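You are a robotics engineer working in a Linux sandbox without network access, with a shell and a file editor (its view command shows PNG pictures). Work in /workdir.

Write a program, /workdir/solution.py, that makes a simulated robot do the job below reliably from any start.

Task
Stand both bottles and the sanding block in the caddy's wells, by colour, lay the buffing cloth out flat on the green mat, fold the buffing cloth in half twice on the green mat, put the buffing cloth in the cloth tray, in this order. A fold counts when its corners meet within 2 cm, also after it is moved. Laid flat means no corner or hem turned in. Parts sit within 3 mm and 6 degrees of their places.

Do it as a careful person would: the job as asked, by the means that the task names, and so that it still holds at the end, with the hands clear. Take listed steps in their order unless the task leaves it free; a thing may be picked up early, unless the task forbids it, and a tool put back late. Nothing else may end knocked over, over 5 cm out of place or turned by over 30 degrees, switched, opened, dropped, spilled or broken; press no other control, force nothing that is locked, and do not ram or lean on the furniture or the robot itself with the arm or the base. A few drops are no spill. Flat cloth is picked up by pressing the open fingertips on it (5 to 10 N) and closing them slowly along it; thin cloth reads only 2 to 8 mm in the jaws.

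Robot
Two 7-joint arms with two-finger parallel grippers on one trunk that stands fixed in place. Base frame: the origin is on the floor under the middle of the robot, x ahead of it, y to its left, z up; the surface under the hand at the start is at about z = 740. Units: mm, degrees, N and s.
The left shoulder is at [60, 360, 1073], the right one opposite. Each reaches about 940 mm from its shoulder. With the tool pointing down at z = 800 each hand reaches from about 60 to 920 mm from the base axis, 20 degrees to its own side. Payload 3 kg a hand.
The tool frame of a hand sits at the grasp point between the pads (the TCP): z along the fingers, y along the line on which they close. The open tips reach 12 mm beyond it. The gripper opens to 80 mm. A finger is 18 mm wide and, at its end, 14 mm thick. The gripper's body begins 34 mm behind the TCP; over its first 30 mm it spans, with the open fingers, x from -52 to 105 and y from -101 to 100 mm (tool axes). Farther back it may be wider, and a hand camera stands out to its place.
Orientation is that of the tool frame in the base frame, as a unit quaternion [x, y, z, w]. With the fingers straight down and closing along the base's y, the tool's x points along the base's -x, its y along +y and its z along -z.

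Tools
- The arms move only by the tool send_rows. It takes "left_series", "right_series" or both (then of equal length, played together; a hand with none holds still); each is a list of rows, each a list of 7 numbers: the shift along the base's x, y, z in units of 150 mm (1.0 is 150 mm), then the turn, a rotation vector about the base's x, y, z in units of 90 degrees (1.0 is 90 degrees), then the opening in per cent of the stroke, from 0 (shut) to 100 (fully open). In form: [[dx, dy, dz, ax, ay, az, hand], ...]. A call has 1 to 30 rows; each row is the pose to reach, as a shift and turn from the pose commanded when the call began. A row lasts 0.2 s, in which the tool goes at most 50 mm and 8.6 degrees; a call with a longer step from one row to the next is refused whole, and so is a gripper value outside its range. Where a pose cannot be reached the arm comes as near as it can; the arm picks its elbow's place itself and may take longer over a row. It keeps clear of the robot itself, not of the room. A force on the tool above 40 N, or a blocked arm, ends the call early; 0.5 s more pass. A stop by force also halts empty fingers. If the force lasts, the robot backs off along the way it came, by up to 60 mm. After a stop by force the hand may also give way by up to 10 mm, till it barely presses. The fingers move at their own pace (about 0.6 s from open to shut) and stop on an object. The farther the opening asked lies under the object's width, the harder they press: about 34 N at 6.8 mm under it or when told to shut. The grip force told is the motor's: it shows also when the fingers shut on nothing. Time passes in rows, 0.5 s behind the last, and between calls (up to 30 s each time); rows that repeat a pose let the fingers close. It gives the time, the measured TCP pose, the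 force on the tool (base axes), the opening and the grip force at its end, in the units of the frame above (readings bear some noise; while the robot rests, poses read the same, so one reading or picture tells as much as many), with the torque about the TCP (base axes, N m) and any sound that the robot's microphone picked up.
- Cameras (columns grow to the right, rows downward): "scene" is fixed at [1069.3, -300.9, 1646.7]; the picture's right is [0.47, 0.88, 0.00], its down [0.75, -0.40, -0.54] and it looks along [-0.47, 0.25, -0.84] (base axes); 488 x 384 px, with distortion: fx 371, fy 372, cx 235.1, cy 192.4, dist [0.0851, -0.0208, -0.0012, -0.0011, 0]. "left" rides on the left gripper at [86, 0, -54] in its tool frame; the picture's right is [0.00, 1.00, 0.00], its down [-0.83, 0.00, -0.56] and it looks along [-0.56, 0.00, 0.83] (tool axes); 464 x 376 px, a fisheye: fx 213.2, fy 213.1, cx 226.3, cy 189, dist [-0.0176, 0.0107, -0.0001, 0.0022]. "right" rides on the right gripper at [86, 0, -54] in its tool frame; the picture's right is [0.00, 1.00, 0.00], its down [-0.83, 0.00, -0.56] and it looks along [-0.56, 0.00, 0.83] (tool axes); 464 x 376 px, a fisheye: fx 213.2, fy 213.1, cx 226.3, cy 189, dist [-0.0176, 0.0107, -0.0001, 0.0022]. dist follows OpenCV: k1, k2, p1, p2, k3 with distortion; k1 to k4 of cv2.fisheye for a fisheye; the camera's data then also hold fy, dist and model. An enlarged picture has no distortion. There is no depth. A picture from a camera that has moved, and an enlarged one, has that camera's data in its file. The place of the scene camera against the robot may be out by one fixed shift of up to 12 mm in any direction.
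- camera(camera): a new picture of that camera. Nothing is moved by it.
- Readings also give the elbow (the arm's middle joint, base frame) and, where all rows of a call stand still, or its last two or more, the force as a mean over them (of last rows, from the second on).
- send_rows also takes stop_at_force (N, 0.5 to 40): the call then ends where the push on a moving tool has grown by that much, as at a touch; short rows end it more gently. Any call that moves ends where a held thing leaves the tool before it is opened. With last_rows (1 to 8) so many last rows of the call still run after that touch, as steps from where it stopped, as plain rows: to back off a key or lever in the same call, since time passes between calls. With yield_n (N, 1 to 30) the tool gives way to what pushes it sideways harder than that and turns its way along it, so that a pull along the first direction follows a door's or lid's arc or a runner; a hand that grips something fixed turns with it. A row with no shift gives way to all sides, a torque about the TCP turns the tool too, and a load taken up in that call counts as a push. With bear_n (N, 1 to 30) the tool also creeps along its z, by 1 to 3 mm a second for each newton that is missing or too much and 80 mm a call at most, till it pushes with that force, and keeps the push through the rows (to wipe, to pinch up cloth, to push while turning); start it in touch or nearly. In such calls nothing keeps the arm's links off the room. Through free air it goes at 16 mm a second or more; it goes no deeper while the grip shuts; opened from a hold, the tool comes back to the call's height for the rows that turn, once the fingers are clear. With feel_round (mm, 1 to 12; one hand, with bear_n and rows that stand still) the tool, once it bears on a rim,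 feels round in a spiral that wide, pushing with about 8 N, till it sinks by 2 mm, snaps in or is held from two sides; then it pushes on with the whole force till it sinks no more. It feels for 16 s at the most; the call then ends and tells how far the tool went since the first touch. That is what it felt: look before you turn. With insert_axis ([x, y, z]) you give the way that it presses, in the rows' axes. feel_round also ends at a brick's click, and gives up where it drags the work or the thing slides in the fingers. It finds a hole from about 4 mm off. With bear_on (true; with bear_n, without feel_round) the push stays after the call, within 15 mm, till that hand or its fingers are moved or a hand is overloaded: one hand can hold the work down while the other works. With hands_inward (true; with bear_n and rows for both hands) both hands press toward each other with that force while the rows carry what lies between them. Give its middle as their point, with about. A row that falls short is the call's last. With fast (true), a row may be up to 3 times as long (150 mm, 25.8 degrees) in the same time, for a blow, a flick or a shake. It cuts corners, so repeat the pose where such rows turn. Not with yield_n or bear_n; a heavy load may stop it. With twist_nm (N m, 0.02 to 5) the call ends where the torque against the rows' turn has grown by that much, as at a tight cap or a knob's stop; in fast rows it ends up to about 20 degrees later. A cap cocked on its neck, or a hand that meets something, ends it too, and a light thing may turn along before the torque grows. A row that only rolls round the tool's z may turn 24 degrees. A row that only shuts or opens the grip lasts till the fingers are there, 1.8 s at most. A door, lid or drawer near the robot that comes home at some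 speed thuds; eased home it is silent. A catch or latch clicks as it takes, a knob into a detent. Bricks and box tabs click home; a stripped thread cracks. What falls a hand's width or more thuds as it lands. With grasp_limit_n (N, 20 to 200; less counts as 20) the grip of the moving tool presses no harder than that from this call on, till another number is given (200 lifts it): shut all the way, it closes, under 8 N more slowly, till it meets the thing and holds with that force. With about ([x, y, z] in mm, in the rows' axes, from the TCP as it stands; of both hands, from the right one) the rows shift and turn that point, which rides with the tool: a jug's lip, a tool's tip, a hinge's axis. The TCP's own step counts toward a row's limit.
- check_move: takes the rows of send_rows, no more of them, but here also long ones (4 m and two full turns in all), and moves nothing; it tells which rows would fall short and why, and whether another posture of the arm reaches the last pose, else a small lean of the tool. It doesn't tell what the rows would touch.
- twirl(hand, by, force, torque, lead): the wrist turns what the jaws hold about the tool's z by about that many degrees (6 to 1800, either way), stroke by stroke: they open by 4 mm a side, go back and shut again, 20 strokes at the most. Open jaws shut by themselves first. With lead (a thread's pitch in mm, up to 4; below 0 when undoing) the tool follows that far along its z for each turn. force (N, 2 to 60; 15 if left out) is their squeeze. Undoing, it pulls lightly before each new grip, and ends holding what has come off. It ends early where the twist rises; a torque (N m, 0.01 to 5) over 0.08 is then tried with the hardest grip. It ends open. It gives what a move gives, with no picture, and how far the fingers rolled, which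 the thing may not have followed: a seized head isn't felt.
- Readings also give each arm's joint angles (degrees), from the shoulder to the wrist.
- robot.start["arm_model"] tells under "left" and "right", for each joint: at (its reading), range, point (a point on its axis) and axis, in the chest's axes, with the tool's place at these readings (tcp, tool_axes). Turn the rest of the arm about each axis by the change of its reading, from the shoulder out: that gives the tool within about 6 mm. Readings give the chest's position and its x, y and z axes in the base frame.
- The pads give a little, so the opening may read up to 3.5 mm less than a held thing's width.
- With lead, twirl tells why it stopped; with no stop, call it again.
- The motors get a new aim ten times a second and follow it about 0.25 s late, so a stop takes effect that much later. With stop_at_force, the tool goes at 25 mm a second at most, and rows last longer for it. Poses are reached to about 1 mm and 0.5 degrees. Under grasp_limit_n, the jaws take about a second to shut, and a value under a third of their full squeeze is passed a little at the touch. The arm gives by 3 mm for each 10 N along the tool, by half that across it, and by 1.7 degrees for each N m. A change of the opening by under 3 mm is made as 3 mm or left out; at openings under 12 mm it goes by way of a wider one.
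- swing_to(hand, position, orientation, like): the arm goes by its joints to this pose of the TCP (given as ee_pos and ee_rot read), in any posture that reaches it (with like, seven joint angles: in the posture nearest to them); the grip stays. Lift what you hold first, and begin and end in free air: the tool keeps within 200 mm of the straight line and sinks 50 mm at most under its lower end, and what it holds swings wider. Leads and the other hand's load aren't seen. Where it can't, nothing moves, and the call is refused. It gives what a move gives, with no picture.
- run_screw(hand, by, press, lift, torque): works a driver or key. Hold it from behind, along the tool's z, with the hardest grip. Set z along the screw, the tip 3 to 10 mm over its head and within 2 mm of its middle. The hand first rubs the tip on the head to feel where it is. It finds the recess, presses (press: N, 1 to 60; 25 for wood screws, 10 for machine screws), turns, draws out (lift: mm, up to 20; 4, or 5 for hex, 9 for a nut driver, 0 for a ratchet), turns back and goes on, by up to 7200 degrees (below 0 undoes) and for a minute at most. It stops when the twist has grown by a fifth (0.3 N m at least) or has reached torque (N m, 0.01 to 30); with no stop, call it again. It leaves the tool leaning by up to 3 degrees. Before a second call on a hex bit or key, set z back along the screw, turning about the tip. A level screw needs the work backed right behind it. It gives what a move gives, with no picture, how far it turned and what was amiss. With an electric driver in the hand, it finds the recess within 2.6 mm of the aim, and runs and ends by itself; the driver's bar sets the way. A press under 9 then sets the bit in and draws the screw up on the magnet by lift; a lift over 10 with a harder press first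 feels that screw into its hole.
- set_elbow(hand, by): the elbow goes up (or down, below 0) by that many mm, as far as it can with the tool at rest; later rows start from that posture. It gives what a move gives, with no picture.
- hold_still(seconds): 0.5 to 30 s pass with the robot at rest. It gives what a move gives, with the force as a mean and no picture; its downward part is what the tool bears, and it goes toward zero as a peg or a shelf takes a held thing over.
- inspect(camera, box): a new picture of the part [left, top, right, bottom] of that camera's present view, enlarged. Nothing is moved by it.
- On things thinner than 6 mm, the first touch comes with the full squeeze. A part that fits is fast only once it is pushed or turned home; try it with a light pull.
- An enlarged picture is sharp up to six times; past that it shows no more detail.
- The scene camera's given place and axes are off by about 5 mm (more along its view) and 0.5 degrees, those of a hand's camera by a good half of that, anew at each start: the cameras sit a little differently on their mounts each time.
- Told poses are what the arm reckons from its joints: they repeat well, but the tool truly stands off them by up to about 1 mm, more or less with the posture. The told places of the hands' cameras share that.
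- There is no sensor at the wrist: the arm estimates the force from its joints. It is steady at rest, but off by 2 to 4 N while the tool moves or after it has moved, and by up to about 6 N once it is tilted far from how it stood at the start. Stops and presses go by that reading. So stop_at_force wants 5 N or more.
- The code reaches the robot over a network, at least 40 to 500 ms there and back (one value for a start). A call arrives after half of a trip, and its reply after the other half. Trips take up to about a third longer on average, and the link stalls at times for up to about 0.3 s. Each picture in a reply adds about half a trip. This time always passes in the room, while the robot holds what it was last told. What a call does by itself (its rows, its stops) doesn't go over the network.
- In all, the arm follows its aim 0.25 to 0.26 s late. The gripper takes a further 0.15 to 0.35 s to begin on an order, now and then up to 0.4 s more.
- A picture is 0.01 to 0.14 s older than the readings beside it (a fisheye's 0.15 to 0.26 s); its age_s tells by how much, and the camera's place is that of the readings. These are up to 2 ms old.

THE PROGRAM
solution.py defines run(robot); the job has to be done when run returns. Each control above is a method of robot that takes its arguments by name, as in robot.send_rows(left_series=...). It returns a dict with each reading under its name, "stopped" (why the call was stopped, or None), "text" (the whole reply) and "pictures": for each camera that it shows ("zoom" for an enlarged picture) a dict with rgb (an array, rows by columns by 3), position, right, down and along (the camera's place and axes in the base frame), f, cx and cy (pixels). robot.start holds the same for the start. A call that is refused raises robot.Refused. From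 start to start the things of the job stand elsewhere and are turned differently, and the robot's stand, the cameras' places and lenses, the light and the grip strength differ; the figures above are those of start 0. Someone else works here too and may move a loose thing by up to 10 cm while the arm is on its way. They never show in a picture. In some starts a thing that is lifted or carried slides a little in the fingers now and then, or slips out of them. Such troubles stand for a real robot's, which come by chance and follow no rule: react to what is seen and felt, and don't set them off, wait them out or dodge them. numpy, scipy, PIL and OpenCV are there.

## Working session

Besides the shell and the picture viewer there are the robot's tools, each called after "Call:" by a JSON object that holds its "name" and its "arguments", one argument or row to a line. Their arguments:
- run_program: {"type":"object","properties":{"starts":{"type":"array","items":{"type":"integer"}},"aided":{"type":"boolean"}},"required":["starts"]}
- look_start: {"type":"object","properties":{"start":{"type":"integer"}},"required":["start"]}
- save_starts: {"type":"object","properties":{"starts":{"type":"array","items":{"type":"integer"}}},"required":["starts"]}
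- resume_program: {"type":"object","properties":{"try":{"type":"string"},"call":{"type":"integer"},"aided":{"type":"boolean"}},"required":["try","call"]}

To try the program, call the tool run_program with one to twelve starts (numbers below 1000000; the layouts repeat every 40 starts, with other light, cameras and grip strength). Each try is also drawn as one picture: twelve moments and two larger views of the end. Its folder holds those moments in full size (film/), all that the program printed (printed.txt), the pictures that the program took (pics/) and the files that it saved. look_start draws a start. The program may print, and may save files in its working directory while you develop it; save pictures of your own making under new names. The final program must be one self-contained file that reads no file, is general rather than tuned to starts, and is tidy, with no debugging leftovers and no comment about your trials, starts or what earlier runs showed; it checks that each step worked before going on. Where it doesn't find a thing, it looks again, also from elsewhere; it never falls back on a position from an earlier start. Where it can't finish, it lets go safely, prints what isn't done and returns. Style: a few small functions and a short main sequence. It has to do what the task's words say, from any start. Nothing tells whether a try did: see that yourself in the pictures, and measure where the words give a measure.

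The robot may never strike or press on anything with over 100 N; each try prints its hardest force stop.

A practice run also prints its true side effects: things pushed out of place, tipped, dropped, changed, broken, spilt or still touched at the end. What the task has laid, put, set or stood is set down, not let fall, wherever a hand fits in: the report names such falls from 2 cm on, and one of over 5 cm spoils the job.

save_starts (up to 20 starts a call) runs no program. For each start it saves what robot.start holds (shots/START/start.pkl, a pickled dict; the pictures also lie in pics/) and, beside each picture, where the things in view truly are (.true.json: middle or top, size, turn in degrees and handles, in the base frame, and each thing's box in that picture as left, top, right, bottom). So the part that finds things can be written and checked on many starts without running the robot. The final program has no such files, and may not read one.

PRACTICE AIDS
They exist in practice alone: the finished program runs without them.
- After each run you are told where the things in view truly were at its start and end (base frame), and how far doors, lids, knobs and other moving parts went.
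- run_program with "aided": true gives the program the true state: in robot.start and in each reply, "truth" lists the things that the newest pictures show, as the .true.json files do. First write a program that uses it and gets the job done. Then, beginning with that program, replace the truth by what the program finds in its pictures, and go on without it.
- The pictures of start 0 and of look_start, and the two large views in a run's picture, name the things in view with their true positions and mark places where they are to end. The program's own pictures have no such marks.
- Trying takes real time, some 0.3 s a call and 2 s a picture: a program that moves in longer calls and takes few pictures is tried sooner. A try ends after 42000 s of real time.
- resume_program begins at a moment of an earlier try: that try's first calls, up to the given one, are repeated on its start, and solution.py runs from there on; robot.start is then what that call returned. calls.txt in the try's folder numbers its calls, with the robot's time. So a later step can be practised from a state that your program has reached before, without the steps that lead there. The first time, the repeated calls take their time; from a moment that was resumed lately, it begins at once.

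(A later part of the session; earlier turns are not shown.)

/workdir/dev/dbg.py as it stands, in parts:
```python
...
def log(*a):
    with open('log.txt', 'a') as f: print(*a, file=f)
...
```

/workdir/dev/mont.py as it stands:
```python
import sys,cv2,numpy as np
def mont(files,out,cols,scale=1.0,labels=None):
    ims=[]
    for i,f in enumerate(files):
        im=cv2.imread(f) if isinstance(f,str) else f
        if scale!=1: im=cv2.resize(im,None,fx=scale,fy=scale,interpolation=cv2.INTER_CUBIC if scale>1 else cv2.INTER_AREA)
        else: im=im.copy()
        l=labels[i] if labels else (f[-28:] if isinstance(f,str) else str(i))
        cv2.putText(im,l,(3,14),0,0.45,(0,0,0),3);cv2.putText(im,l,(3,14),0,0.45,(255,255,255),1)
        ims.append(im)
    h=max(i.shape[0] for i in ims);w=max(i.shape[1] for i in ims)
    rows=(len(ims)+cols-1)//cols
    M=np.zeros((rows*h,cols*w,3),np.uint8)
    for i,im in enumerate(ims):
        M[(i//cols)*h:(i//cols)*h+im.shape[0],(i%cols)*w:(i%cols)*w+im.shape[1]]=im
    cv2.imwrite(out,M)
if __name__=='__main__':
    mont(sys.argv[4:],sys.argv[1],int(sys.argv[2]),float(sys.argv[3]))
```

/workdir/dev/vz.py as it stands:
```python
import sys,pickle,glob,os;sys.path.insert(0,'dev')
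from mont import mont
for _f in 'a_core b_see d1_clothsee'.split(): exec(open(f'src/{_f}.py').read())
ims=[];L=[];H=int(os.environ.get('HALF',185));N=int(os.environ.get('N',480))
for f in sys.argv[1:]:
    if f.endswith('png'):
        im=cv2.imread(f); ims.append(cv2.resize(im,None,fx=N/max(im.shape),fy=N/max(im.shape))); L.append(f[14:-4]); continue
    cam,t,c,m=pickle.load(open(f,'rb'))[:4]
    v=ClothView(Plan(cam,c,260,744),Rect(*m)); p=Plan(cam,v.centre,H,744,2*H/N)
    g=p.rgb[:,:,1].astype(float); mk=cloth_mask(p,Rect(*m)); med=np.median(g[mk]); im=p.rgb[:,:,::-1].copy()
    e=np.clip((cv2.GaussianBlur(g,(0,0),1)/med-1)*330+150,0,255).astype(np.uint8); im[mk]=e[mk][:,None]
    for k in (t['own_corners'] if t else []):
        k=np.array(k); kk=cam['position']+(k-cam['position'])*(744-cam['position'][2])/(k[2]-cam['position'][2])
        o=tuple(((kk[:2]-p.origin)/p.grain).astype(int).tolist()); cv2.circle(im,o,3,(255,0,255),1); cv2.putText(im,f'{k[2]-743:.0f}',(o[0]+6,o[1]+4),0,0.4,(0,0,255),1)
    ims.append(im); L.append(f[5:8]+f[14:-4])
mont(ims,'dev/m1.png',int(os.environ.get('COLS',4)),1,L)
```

View /workdir/dev/m1.png

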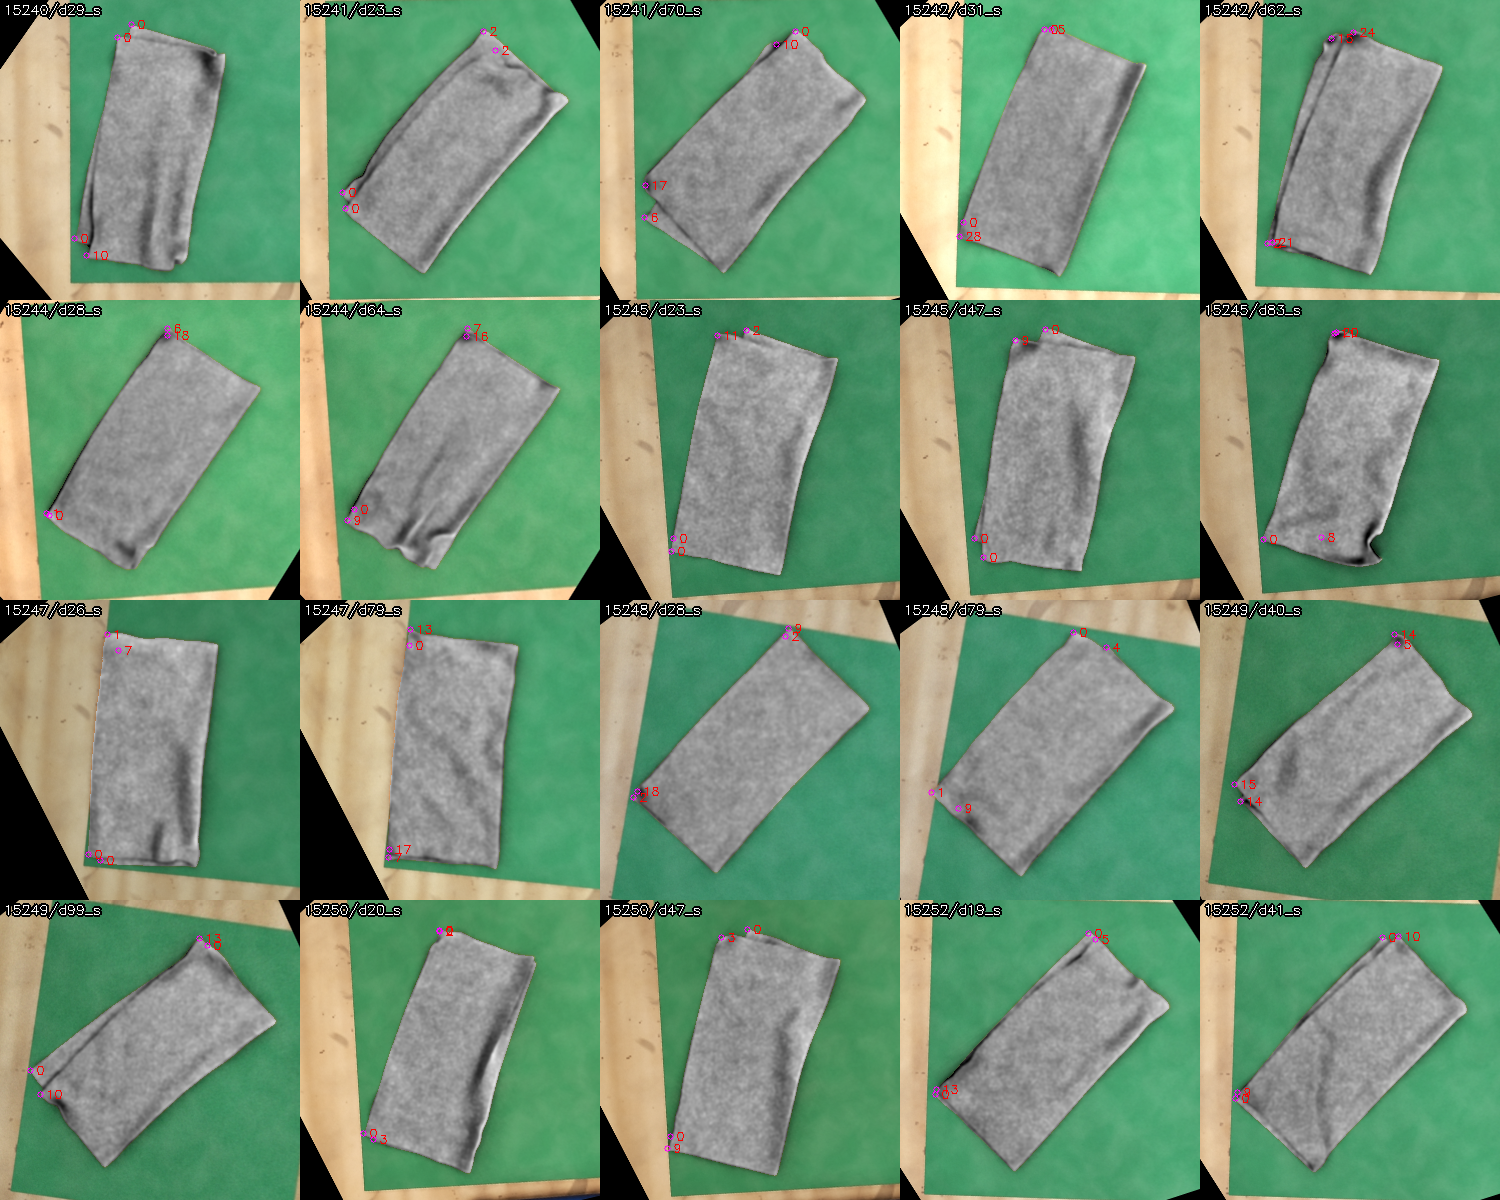

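```bash
cd /workdir; for d in runs/123_start*; do echo "== ${d#*start}"; grep -E 'RESULT (flat|strip|square|tray)' $d/log.txt | sed -e 's/RESULT //' -e 's/ | given.*//' -e 's/flat.*/\nF/' -e 's/strip//' -e 's/square/SQ/' -e 's/tray.* =/T/' | cut -c1-90 | tr '\n' ';' | sed -e 's/;;F/\nF/g' -e 's/ ;/;/g'; echo; done; cat src_bak123/g_fold.py
```

```text
== 0
;F;A 3,-11,-1;A 10,1,-3;B 4,-13,-7;B 1,-3,1;SQ 3,-5,0 -3,-23,9 -24,-1,1 =31/32;SQ 4,-5,0 2,-23,10 -14,-1,0 =27/29;SQ 7,-5,0 11,-25,10 -4,-3,2 =27/29;T28/28
F;A 4,-5,3;A 9,3,3;B -3,-13,20;B -0,-13,19;SQ -0,-10,14 -12,-25,1 -19,-32,26 =37/46;SQ -0,-9,23 -8,-3,1 -15,-2,29 =16/33;T53/59;
== 1
;F;A -10,-19,0;A 8,2,0;B -18,11,-1;B -13,8,0;B -11,4,4;SQ -10,21,5 6,-7,11 -1,-4,12 =32/32;T32/32;T30/31;
== 13
;F;A 9,-12,18;A 21,9,17;B 4,-10,4;B 0,0,1;SQ 0,-4,2 -31,-15,4 -16,3,17 =34/34;SQ 13,-8,2 -17,-17,5 -2,2,19 =31/31;T30/30;
== 14
;F;A 2,-4,1;A 5,-1,3;B -3,-6,2;SQ -1,-6,2 15,-16,0 -6,-9,8 =22/24;SQ -1,-1,2 17,-3,0 -7,8,4 =26/26;T26/26;T18/19;T20/20
F;A 4,-12,6;A 5,-7,5;A 7,-2,6;A 8,5,3;B -24,14,9;B -2,0,18;B 7,-15,9;SQ -5,4,8 -35,22,-4 -37,-4,10 =41/41;SQ -3,3,8 -26,21,-5 -12,-1,14 =34/34;SQ -3,3,8 -26,21,-5 -13,-0,14 =34/34;T33/35;T45/46;T53/54;
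== 15
;F;A 7,-3,5;A 1,-6,7;B -2,-4,2;B -2,1,1;SQ -20,10,0 6,-5,11 -115,-62,30 =134/136;SQ -22,14,0 2,6,12 -118,-60,30 =136/138;T25/26;T24/25;T28/29;
== 16
;F;A 13,-18,-6;A 18,-12,-6;A 23,3,-7;B -12,2,10;B -1,1,4;SQ 6,-6,8 -22,-12,17 -23,-16,9 =31/31;SQ 14,-5,5 -4,-4,14 -6,-8,12 =21/22;SQ 20,-1,2 1,-0,14 -1,-3,13 =21/23;T31/34;T23/24;T10/17
F;A -23,-4,-2;A -1,1,2;A -37,-3,0;A -33,1,1;B -19,42,19;B -12,34,14;B -16,35,14;B -18,34,14;SQ -8,35,12 -47,21,6 -157,-78,5 =187/187;SQ -15,37,14 -62,24,10 -157,-78,2 =182/183;T182/183;T184/185;
== 18
;F;A -6,-2,5;A 1,3,7;B -5,-5,2;B -1,-1,3;SQ -2,-1,2 8,-15,4 -19,-6,13 =28/30;SQ -1,-1,2 9,-11,5 -15,5,9 =28/29;T34/35;T21/23
F;A 17,-17,14;A 9,-10,12;A 8,-8,12;B -5,-5,12;B 0,-1,13;SQ -9,7,3 13,-29,-3 13,-2,-1 =42/42;SQ -14,8,2 11,-30,-3 2,0,1 =46/46;T45/45;
== 3
;F;A 9,-11,-5;A 10,6,3;A 8,-1,4;B 4,-12,3;B -0,1,2;SQ -3,-1,2 -3,-9,4 -28,4,7 =29/29;SQ -2,-2,2 5,-11,3 -12,2,7 =22/22;T27/29;T19/20;T20/20
F;A -3,-17,11;A -0,-9,8;A -0,-9,8;A 0,-8,9;B -7,-7,4;B 1,-5,6;SQ -5,-2,5 -0,-9,5 -17,5,15 =22/24;SQ -4,-2,4 8,-11,5 -9,4,17 =23/26;SQ -4,-1,3 13,-14,3 -2,2,17 =22/26;SQ -4,-3,5 19,-19,0 4,-5,16 =28/28;T31/33;T30/31;
== 5
;F;A -2,-2,1;A 5,2,-1;A 4,1,0;B -8,-6,0;SQ -13,-5,0 1,-14,1 -11,-4,4 =17/17;SQ -11,-5,1 7,-14,2 -3,-3,3 =20/20;T23/24
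F;A 1,-8,11;A 7,-0,10;B 0,-6,7;B -1,-0,8;SQ -0,-4,5 -8,-11,10 -22,-13,18 =25/31;SQ 4,-3,2 2,-4,9 -7,-3,19 =10/20;SQ 8,-3,2 6,-5,9 -3,-3,20 =11/21;T18/25;T12/20;T16/21
F;A -4,-6,2;A 2,-1,6;A 2,-1,6;B -3,4,2;B 1,1,3;SQ -4,9,2 -1,-17,19 -19,-9,21 =26/31;SQ 0,8,2 13,-17,16 -3,-9,21 =29/32;SQ -1,8,1 19,-18,12 1,-11,22 =33/34;T32/36;T29/33;T28/31;
== 6
;F;
== 7
;F;A -4,-8,-4;A 6,6,1;B -5,-5,2;SQ -2,-6,2 -3,-15,9 -20,-6,9 =21/23;SQ -1,-7,2 3,-13,8 -18,-4,2 =23/23;SQ 1,-6,2 7,-11,10 -8,-4,4 =17/18;T24/25
F;A 2,-1,1;A 9,2,-1;B -8,-3,1;B -4,1,2;SQ -4,0,2 14,-12,11 7,-7,11 =21/23;SQ -3,-0,2 13,-13,14 2,1,11 =20/23;T26/28;
== 9
;F;A 13,-2,5;B 14,-12,-8;B 3,-0,2;B 2,2,3;SQ 4,1,0 23,-56,3 -23,-32,-2 =61/61;SQ 4,1,1 23,-56,4 -24,-28,-2 =61/61;SQ 4,1,0 22,-46,5 -27,-16,-1 =58/58;SQ 5,2,1 25,-37,6 -29,-9,3 =60/60;T57/58;T60/60;T61/61;T53/53;


# ---------------------------------------------------------------- folding and stowing the cloth

PROBE, INSETS = 0, (13, 36)
FOLD_GAP, LANDING = 50.0, 36.0          # scoop for the first fold, and how far short of the lower hem it ends
END_GAP, END_DEPTH, END_WIDTH = 45.0, 1.9, 92.0     # scoop at the end of the once folded cloth
END_INSET, END_LANDING, END_SKEW = 26.0, 56.0, 8.0
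SPINE_GAP, SPINE_DEPTH = 44.0, 3.1                  # scoop at the second crease


def seen_near(rig, hand, mat, xy):
    """The points of cloth round a place on the mat, from that place, as the camera of a holding hand shows them."""
    plan = Plan(picture(rig, hand), xy, 70, MAT + 3, 0.7)
    mask = ndimage.binary_opening(cloth_mask(plan, mat), iterations=2)
    return plan.points[mask.ravel(), :2] - xy


def corner_near(rig, hand, mat, xy, back, out):
    """The corner of the lying cloth near a place, whose two edges face these ways."""
    points = seen_near(rig, hand, mat, xy)
    if len(points) < 500:
        return xy
    points = points[np.linalg.norm(points - points[np.argmax(points @ (out + back))], axis=1) < 30]
    return xy + np.percentile(points @ back, 98) * back + np.percentile(points @ out, 99) * out


def at_edge(spots, outline, inward, gap):
    """The poses of a scoop, each shifted to where the edge truly is in front of its fingers."""
    def shift(xy):
        points = outline[np.abs((outline - xy) @ left_of(inward)) < 13] - xy
        return min(points @ inward, default=SHY - gap) + gap - SHY

    return {h: changed(q, xy=q[:2] + shift(q[:2] + TIP * finger_way(q)[:2]) * inward) for h, q in spots.items()}


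def zigzag(start, angle, steps):
    return [pair_poses(start + run * way(angle - 90), MAT + z, angle, WIDTH) for run, z in steps]


def reaching_pair(middle, z, angle):
    """Both hands one behind the other, tilted as far as the farther one needs it and lifted clear of the bench."""
    for tilt in range(0, 31, 2):
        poses = pair_poses(middle, z, angle, END_WIDTH, tilt * np.sign(way(angle)[0]) * way(angle))
        if all(stretch(h, q) < ARM_SPAN for h, q in poses.items()):
            break
    lift = max(0, 9 - min(map(body_height, poses.values())))
    return {h: changed(q, z=z + lift) for h, q in poses.items()}


def end_over_end(obstacles, a, b):
    """The cost, the poses to scoop and those to carry for the easiest way to lay corner a of the once folded cloth
    onto corner b. Its open side runs between them and faces the robot."""
    options, inward = [], unit(b - a)
    across = -left_of(inward) * np.sign(inward[1])
    start = a + (END_INSET + END_WIDTH / 2) * across
    for hand, tilt in itertools.product(HANDS, (0, 7)):
        angle = 90 + wrap(heading(-SIDE[hand] * across) - 90)
        spots = pair_poses(start + (END_GAP - SHY) * inward, MAT + 17, angle, END_WIDTH, tilt * across)
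        path = [reaching_pair(start + run * inward + END_SKEW * run / 250 * across, MAT + z, angle)
                for run, z in ((68, 50), (105, 86), (HALF, 100), (195, 88), (norm(b - a) - END_LANDING, 34))]
        cost = (strain({h: scooping(q, inward, END_DEPTH, END_GAP) for h, q in spots.items()}, obstacles, True)
                + strain(path[-1], obstacles, True) + tilt)
        options.append((cost, spots, path))
    return min(options, key=first)


def place_for_folds(mat, obstacles, side):
    """Where the open side of the once folded cloth is best laid, for its end on this side to be folded over:
    its middle and its angle."""
    def cost(start, angle):
        end = side * HALF * way(angle)
        return (sum(end_over_end(obstacles, start + error + end, start + error - end)[0] for error in ((8, -15), (8, 15)))
                + strain(zigzag(start, angle, [(210, 130)])[0], obstacles)
                + 6 * max(0, 20 + overhang(mat, start + HALF / 2 * way(angle - 90), angle, (CLOTH, HALF))))

    return min(((mat.at(u + 2.4 * abs(turn), v), mat.angle + 90 + side * turn)
                for u in (-168, -181) for v in range(-40, 41, 16) for turn in range(0, 25, 6)), key=lambda place: cost(*place))


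def lay_half_over(rig, mat, sheet, start, angle):
    """Lifts the flat cloth by its near hem, lays half of it away from the robot and the other half back on top,
    onto the lower corners as they are seen. Returns those corners."""
    (_, spots), middle = min(((hem_grasp(mat, rig.obstacles, m, unit(sheet.centre - m), WIDTH), m) for m in sheet.middles
                              if m[0] < sheet.centre[0] - 60), key=lambda o: o[0][0])
    inward = unit(sheet.centre - middle)
    facing = heading(inward) + 90
    lift = zigzag(middle, facing, [(60, 150)]) + swing(middle + 90 * inward, facing, start - 66 * way(angle - 90), angle, MAT + 315, WIDTH)
    require(spots and scoop(rig, at_edge(spots, sheet.outline, inward, FOLD_GAP), inward, HEM_DEPTH, FOLD_GAP) and carry(rig, lift, hold=5)
            and carry(rig, zigzag(start, angle, ((-66, 270), (210, 130), (170, 108), (120, 78))), step=22, hold=1), 'the first fold was not made')
    for steps in ([(LANDING + 30, 62)], [(LANDING + 12, 38), (LANDING, 22)]):
        left, right = (corner_near(rig, h, mat, start + SIDE[h] * HALF * way(angle), way(angle + 90), SIDE[h] * way(angle))
                       for h in HANDS)
        log('  corners', left.round(), right.round(), ((left + right) / 2 - start).round())
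        start, angle = (left + right) / 2, heading(left - right)
        require(carry(rig, zigzag(start, angle, steps), step=15, hold=1), 'the first fold was not made')
    let_go(rig, HANDS)
    for end in (1, -1):
        for inset in INSETS:
            if PROBE: Stack(rig, start + end * HALF * way(angle), way(angle - 90 - 45 * end), MAT)  # DBG
            smooth(rig, start + end * (HALF - inset) * way(angle) + 6 * way(angle - 90), way(angle - 90), END_DEPTH)
    return left, right


def lay_end_over(rig, strip, a, b):
    """Lays the end of the once folded cloth with corner a onto the one with corner b. The opening hands go on
    forward, so that the gripped edge does not fall back."""
    cost, spots, path = end_over_end(rig.obstacles, a, b)
    log('fold again', round(cost), [round(p['left'][2] - MAT) for p in path])
    inward = unit(b - a)
    require(cost < 560, 'the end of the folded cloth is out of reach')
    if not (scoop(rig, at_edge(spots, strip.outline, inward, END_GAP), inward, END_DEPTH, END_GAP)
            and carry(rig, path, step=18, hold=1, exact=True)):
        return False
    rig.grip(HANDS, [16])
    rig.move({h: [changed(q, xy=q[:2] + run * inward, z=q[2] + up, gap=gap) for run, up, gap in ((22, 0, 60), (50, 4, 60), (65, 25, 60), (65, 70, 60))]
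              for h, q in path[-1].items()}, step=10)
    dbg_side(rig, b - 60 * inward - 66 * left_of(inward) * np.sign(inward[1]))
    for inset in (110, 44, 20):
        if PROBE: Stack(rig, b, -unit(inward + left_of(inward) * np.sign(inward[1])), MAT)  # DBG
        smooth(rig, b - 14 * inward - inset * left_of(inward) * np.sign(inward[1]), -inward, SPINE_DEPTH)
    return True


def draw_into_tray(rig, hand, tray, square, lead):
    """Takes the folded cloth by its second crease, which faces this way, and draws it over the rim into the tray.
    The grip is well away from the open side, where it would pull the layers apart."""
    middle = max(square.middles, key=lambda m: m @ lead)
    lead, into = unit(middle - square.centre), SIDE[hand] * tray.axes[1]
    middle = middle - SIDE[hand] * 28 * left_of(lead)
    spots = at_edge({hand: pose(middle, MAT + 17, yaw_for(hand, middle, heading(lead) + 90, 180), gap=0)}, square.outline, -lead, SPINE_GAP)
    q = spots[hand]
    path = [changed(q, z=830)] + [changed(q, xy=tray.at(u, SIDE[hand] * v), z=z, yaw=q[3] + wrap(heading(into) - heading(lead)))
                                  for u, v, z in ((-14, -110, 830), (16, 7, 830), (25, 40, 800), (30, 61, TRAY_FLOOR + 20))]
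    if not (scoop(rig, spots, -lead, SPINE_DEPTH, SPINE_GAP) and carry(rig, [{hand: p} for p in path], step=15, hold=1)):
        return False
    let_go(rig, [hand])
    return True


def folded_shape(rig, mat, xy, long):
    """The sides of the folded cloth round a place, which must be half as wide as the cloth and this long."""
    view = see_cloth(rig, mat, xy, long / 2 + 62)
    dbg(rig, 's', view)
    quad = Quad(view.outline)
    log('RESULT shape', np.round(quad.spans), round(quad.blunt), round(quad.ragged), 'call', rig.robot.calls)
    require(quad.matches(HALF + 5, long, 32), 'the cloth is not folded in half')
    return quad


def match_pair(rig, strip, corner, aim):
    """Slides an upper corner of the once folded cloth to this offset from the lower one. Returns both."""
    inward, lower = strip.inward(corner), np.array([*corner, MAT + 2])
    for attempt in range(4):
        stack = Stack(rig, corner, inward, MAT)
        if stack.below and norm(stack.below[0] - lower) < 14:
            lower = stack.below[0]
        shift = (lower - stack.top)[:2] + aim
        if attempt == 3 or norm(shift) < 5 + attempt:
            return np.array([stack.top, lower])
        nudge(rig, stack.top[:2] + 22 * inward, inward, shift, MAT)


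def match_stack(rig, square, corner, floor, lowest):
    """Draws the upper layers at the open corner onto the lowest one, whose place is told from the first look.
    The second layer follows the top one half way. Returns the corners, the top one first."""
    inward, lower = square.inward(corner), None
    for attempt in range(4):
        stack = Stack(rig, corner, inward, floor)
        lower = lowest(stack) if lower is None else lower
        shift = (lower - (2 * stack.top + [*stack.below, stack.top][0]) / 3)[:2] + 2 * inward
        if attempt == 3 or norm(shift) < 6 + attempt:
            require(stack.sure > 0.7, 'a corner of the cloth is turned in')
            return np.array([stack.top, *stack.below, lower])
        nudge(rig, stack.top[:2] + 30 * inward, inward, shift, floor)


def require_meeting(corners, limit):
    apart = np.linalg.norm(corners[:, None] - corners, axis=2).max()
    log('RESULT apart', round(apart, 1))
    require(apart < limit, f'the corners of the folded cloth are {apart:.0f} mm apart')


def fold_once(rig, mat, sheet, side):
    """Folds the flat cloth in half. Returns the corners that meet at each end, those on this side first."""
    a, b = lay_half_over(rig, mat, sheet, *place_for_folds(mat, rig.obstacles, side))[::side]
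    strip = folded_shape(rig, mat, mat.at(-70, 0), CLOTH)
    ends = [match_pair(rig, strip, a, 9 * unit(b - a)), match_pair(rig, strip, b, 0)]
    for corners in ends:
        require_meeting(corners, 18)
    return ends


def fold_again(rig, mat, ends):
    """Folds the cloth in half once more, its first end onto the other. Returns the way that the new crease faces."""
    a, b = (corners[:, :2].mean(0) for corners in ends)
    for _ in range(3):
        strip = folded_shape(rig, mat, mat.at(-70, 0), CLOTH)
        if lay_end_over(rig, strip, a, b):
            square = folded_shape(rig, mat, strip.centre + (b - a) / 4, HALF + 5)
            corners = match_stack(rig, square, b, MAT, lambda _: ends[1][1])
            require_meeting(np.vstack([corners, ends[1]]), 19)
            return square, unit(a - b)
        put_down(rig, mat)
    raise Failed('the second fold was not made')


def stow(rig, mat, tray, square, lead):
    """Puts the folded cloth in the tray, and sets its corners right again."""
    hand = 'left' if mat.local(tray.centre)[1] > 0 else 'right'
    for _ in range(3):
        if draw_into_tray(rig, hand, tray, folded_shape(rig, mat, square.centre, HALF + 5), lead):
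            square = folded_shape(rig, mat, tray.centre, HALF + 5)
            log('RESULT in tray', (tray.local(square.centre) * [1, SIDE[hand]]).round(), round(tray.inset(square.outline).min()), round(SIDE[hand] * wrap(heading(square.middles[0] - square.middles[2]) - tray.angle, 90)))
            require(tray.inset(square.outline).min() > -6, 'the cloth does not lie in the tray')
            corner = min(square.corners, key=lambda c: tray.local(c) @ [1, SIDE[hand]])
            return require_meeting(match_stack(rig, square, corner, TRAY_FLOOR, lambda s: [s.top, *s.below][-1]), 19)
        put_down(rig, mat)
    raise Failed('the cloth was not put in the tray')
```

```bash
cd /workdir; for s in 41 45 50 52; do echo "== $s"; grep -E 'RESULT (flat|smooth)|  -> ' runs/152_start$s/log.txt | sed -e 's/RESULT smooth//' -e 's/RESULT flat.*/FLAT\n/' -e 's/ d[0-9]* @.*//' -e 's/curl //' -e 's/area //' -e 's/  -> \([a-zA-Z]*\).*/\1/' -e 's/\.0$//' -e 's/0\././g' | head -42 | tr '\n' ';'; echo; done; COLS=5 N=300 HALF=180 python3 dev/vz.py $(grep 'RESULT smooth' runs/152_start45/log.txt | head -10 | sed 's/.* d\([0-9]*\) @.*/\1/' | while read n; do ls runs/152_start45/d$(printf %02d $n)_*; done)
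```

```text
== 41
tip;slant;SQUARE; 2 .62 .980 13 11 .98 767; 1 .35 .980 5 8 .97 757; 1 .37 .976 6 9 .97 757;FLAT;; 1 .34 .974 6 7 .96 757; 1 .24 .982 6 7 .96 757; 2 .23 .981 6 8 .96 757;FLAT;;tip;tip;tip;tip;tip;slant;SQUARE; 2 .44 1.000 10 6 .98 762; 2 .31 1.000 8 5 .98 759; 2 .29 .996 6 4 .97 760;FLAT;; 4 .42 .957 9 8 .94 760; 3 .41 .948 10 8 .93 759; 4 .25 .936 9 7 .92 759;tip;tip;tip;SQUARE;tip;tip;SQUARE;tip;SQUARE;slant;slant; 3 .32 .958 11 11 .95 757; 1 .20 .961 14 11 .95 755; 2 .23 .966 15 11 .95 755;
== 45
tip;tip;slant;SQUARE; 4 .31 .990 10 10 .99 757; 2 .33 .989 7 5 .97 756; 1 .34 .982 9 6 .97 755;FLAT;;tip;tip;slant;SQUARE; 4 .74 .959 14 12 .94 762; 4 .54 .953 12 11 .93 761; 4 .40 .960 12 10 .94 760;turn; 4 .82 .992 9 8 .96 759; 3 .45 .999 9 6 .97 757; 3 .29 .993 7 5 .96 756;FLAT;;tip;tip;tip;tip;tip;tip;tip;slant;tip;tip;tip;tip;tip;tip;slant;SQUARE; 4 .54 .975 16 11 .95 762; 4 .28 .969 9 6 .95 757; 4 .26 .969 9 6 .94 758;turn;
== 50
tip;tip;slant;SQUARE; 4 .39 .980 12 10 .97 758; 3 .39 .982 9 6 .97 754; 2 .25 .977 11 8 .97 752;FLAT;;tip;tip;tip;tip;tip;slant;SQUARE; 2 .34 .984 17 12 .97 754; 2 .28 .988 16 11 .98 751; 1 .16 .980 17 12 .97 752;turn; 4 .68 .996 15 11 .97 758; 3 .27 .991 10 7 .97 755; 2 .28 .993 10 7 .97 755;FLAT;;tip;slant;slant;tip;tip;tip;tip;tip;tip;tip;slant;tip;tip;tip;tip;tip;tip;
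== 52
tip;tip;SQUARE; 3 .25 .950 5 16 .93 759; 0 .18 .964 6 6 .96 756;turn; 3 .53 1.001 5 8 .97 757; 0 .19 1.001 5 5 .98 754;FLAT;;tip;slant;slant;SQUARE; 0 .18 .989 6 7 .96 758;FLAT;; 1 .27 .946 6 6 .94 760; 1 .21 .939 7 7 .93 757; 1 .22 .937 8 7 .93 759;tip;slant;SQUARE; 3 .55 .982 6 16 .95 763; 1 .26 .984 5 9 .96 758; 1 .22 .992 5 7 .96 756;FLAT;;tip;tip;tip;slant;slant; 4 .51 .963 32 22 .95 770; 2 .48 .969 32 21 .96 770; 2 .48 .972 32 22 .96 770;slant; 4 1.01 .979 22 22 .96 773; 2 1.01 .996 20 22 .97 769; 2 1.04 .994 19 22 .97 769;SQUARE; 3 .33 .985 14 10 .97 759;
```

View /workdir/dev/m1.png

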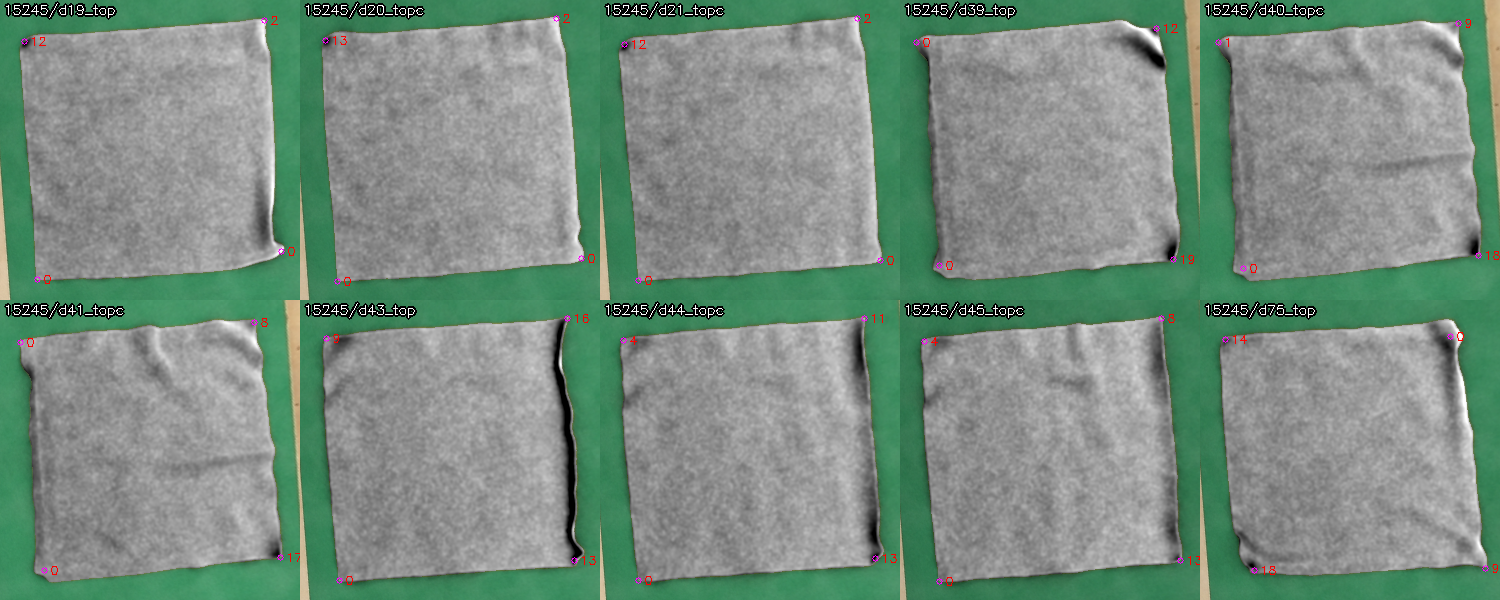

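```bash
cd /workdir; for d in runs/123_start*; do grep -E 'RESULT (square|tray|in tray)' $d/log.txt | sed -e 's/RESULT //' -e 's/ @.*//' -e 's/ | given [^ ]*//' | awk '/^square/{l=$0;next} /^in tray/{sub(/ seen.*/,"",l); print "--",l,$0;next} {print}' | sed -e 's/square //' -e 's/^tray//'; done | grep -v -E '=(1[0-9][0-9]|[56][0-9])/' | cut -c1-110
```

```text
-- 7,-5,0 11,-25,10 -4,-3,2 =27/29 in tray [-1. -1.] 18 -2
 -6,-2,1 -11,-24,11 -28,-4,2 =28/28 seen 1,8,13(70) -8,2,7(71) -28,-3,5(89)
-- -0,-9,23 -8,-3,1 -15,-2,29 =16/33 in tray [2. 8.] 17 -3
-- -10,21,5 6,-7,11 -1,-4,12 =32/32 in tray [ 5. 12.] 16 -1
 -9,19,7 2,-11,13 -12,-3,14 =32/32 seen 12,19,0(-142) -9,19,8(81) -14,0,14(65)
 -10,23,7 2,-5,13 -13,8,14 =30/31 seen 0,-3,1(58) -9,24,9(86) -16,10,14(64)
-- 13,-8,2 -17,-17,5 -2,2,19 =31/31 in tray [ 2. 14.] 11 -1
 7,-7,3 -21,-17,3 -17,2,16 =30/30 seen 7,-6,5(66) -14,7,15(79) -21,2,14(78)
-- -1,-1,2 17,-3,0 -7,8,4 =26/26 in tray [5. 8.] 15 -3
 -2,-1,2 8,-8,4 -16,2,5 =26/26 seen 1,1,6(52) 8,-6,8(80) -16,3,8(91)
 -1,-2,2 12,-11,2 -5,-4,8 =18/19 seen -0,2,5(50) 12,-9,6(82) -6,-3,10(94)
 -1,-2,2 15,-13,2 -2,-6,7 =20/20 seen 9,-3,8(-10) 14,-11,4(84) -3,-7,8(94)
-- -3,3,8 -26,21,-5 -13,-0,14 =34/34 in tray [ 5. 11.] 19 2
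 -9,2,4 -28,18,-9 -20,-5,7 =33/35 seen 1,-1,-0(57) -29,20,-6(81) -14,-8,9(54)
 -10,4,5 -34,29,-9 -31,12,9 =45/46 seen -17,11,-0(56) -37,29,-7(69) -30,4,3(74)
 -18,13,0 -3,2,15 -18,-12,5 =25/26 seen 1,1,2(83) -3,0,15(67) -17,-12,19(78)
 -18,13,0 5,8,8 -8,4,9 =24/25 seen 9,24,0(-102) 6,8,11(77) -7,12,15(65)
 -17,11,0 9,-0,4 -4,2,9 =28/29 seen 6,3,7(29) 9,-1,6(78) -5,4,10(92)
-- 20,-1,2 1,-0,14 -1,-3,13 =21/23 in tray [-1.  8.] 12 -2
 2,1,9 -29,4,18 -30,1,10 =31/34 seen 3,0,11(85) -28,9,12(42) -27,0,15(85)
 6,0,7 -16,6,15 -15,1,13 =23/24 seen 7,0,9(84) -21,11,9(86) -16,1,13(92)
 8,0,2 -2,1,16 2,-4,14 =10/17 seen 10,1,6(80) -10,5,8(87) 3,-4,16(92)
-- -1,-1,2 9,-11,5 -15,5,9 =28/29 in tray [4. 7.] 19 0
 -8,-0,2 -7,-6,5 -33,8,10 =34/35 seen 3,6,16(69) -7,-7,8(80) -33,7,11(83)
 -7,-1,2 -0,-11,5 -19,-1,13 =21/23 seen 1,-0,3(83) -1,-11,8(79) -20,-3,13(87)
-- -14,8,2 11,-30,-3 2,0,1 =46/46 in tray [ 7. -4.] 14 3
 -19,5,3 16,-24,-2 -6,-2,3 =45/45 seen 10,19,-2(-102) 12,-8,9(-35) -6,-2,7(91)
-- -2,-2,2 5,-11,3 -12,2,7 =22/22 in tray [7. 7.] 14 2
 0,-1,2 -9,-19,5 -27,-7,8 =27/29 seen 2,1,7(96) 8,4,29(51) -28,-9,8(90)
 1,-1,1 4,-14,3 -12,-3,7 =19/20 seen 0,-1,2(57) 1,-1,4(83) -13,-4,7(95)
 2,-1,1 9,-12,1 -7,-0,6 =20/20 seen 3,1,5(52) 2,-1,2(82) -7,-2,8(96)
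-- -4,-3,5 19,-19,0 4,-5,16 =28/28 in tray [ 8. -6.] 11 7
 -4,-3,6 13,-20,9 -14,-5,19 =31/33 seen -5,-3,6(69) 12,-20,8(80) -9,-20,10(70)
 1,-4,6 20,-22,7 -5,-8,20 =30/31 seen 12,-3,-2(-28) 17,-21,8(73) 1,-23,9(76)
-- -11,-5,1 7,-14,2 -3,-3,3 =20/20 in tray [3. 6.] 14 -4
 -11,-6,1 -4,-19,11 -20,-3,12 =23/24 seen 0,4,8(59) 8,1,27(28) -21,-4,12(90)
-- 8,-3,2 6,-5,9 -3,-3,20 =11/21 in tray [5. 3.] 17 7
 4,-1,3 2,-1,11 -14,-2,20 =18/25 seen 8,5,21(80) -1,7,21(30) -21,-2,9(89)
 5,-1,3 12,1,11 0,0,20 =12/20 seen 11,2,13(78) 9,7,19(52) -7,0,9(92)
 5,-1,3 16,3,12 5,3,20 =16/21 seen 15,4,12(75) 14,10,19(52) -1,3,10(92)
-- -1,8,1 19,-18,12 1,-11,22 =33/34 in tray [ 8. -4.] 3 5
 2,5,3 16,-24,19 -7,-17,23 =32/36 seen 12,21,0(-85) 1,4,5(79) -17,-16,8(86)
 2,6,1 20,-18,16 -2,-7,22 =29/33 seen 13,21,0(-57) 2,6,2(80) -11,-6,8(90)
 4,7,1 22,-15,14 2,-4,22 =28/31 seen 13,22,0(-64) 3,7,3(80) -8,-3,8(90)
-- 1,-6,2 7,-11,10 -8,-4,4 =17/18 in tray [ 3. 11.] 18 1
 -1,-5,2 7,-13,10 -16,-5,5 =24/25 seen 0,-0,1(50) 1,-9,0(22) -16,-4,6(87)
-- -3,-0,2 13,-13,14 2,1,11 =20/23 in tray [ 9. -8.] 7 6
 0,0,2 9,-16,20 -11,1,10 =26/28 seen 12,4,24(46) -0,-1,14(-29) -9,2,13(82)
```

```bash
cd /workdir; cp src/g_fold.py dev/g_fold_tent.py; cp src_bak123/g_fold.py src/g_fold.py; diff src_bak123/h_main.py src/h_main.py; diff src_bak123/e_hold.py src/e_hold.py;  python3 - <<'EOF' > dev/l1.txt
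import re
for s,k in ((45,2),(50,2)):
    L=open(f'runs/152_start{s}/log.txt').read().split('RESULT FAILED')[k].split('\n'); n=0
    for l in L:
        m=re.match(r'(d\d+_top) ',l)
        if m and n<12: print(f'runs/152_start{s}/{m.group(1)}.pkl'); n+=1
EOF
COLS=6 N=250 HALF=230 python3 dev/vz.py $(cat dev/l1.txt)
```

```text
8c8
<     tray = find_sheet([cam], 'blue', TRAY_SIZE, TRAY_RIM - 3) or survey(rig)[1]
---
>     tray = find_sheet([cam], 'blue', TRAY_SIZE, TRAY_RIM - 3) or survey(rig, tray)[1]
23,25c23,25
<             ends = fold_once(rig, mat, sheet, side)
<             open_corner = ends[1][0, :2]
<             square, lead = fold_again(rig, mat, ends)
---
>             open_corner = mat.at(-190, -side * HALF)
>             fold_once(rig, mat, sheet, side)
>             square, lead = fold_again(rig, mat, side)
9,11d8
< LEVEL_PRESS = 14
< 
< 
105c102
< def level(rig, hand, inward):
---
> def level(rig, hand, inward, press):
109c106
<         rig.grip([hand], [gap] * 3, bear_n=LEVEL_PRESS)
---
>         rig.grip([hand], [gap] * 3, bear_n=press)
121a119,128
> def pinch_level(rig, spots):
>     """A pinch in which both fingertips gather alike, so that the ridge rises half way between them."""
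>     if not touch_down(rig, spots, 3):
>         return False
>     for hand, q in spots.items():
>         level(rig, hand, way(q[3] + 90), 8)
>     rig.grip(spots, np.arange(q[6] - 3, 20, -3))
>     return shut(rig, spots)
> 
> 
135c142
<     depths = {h: level(rig, h, inward) for h in spots}
---
>     depths = {h: level(rig, h, inward, 14) for h in spots}
```

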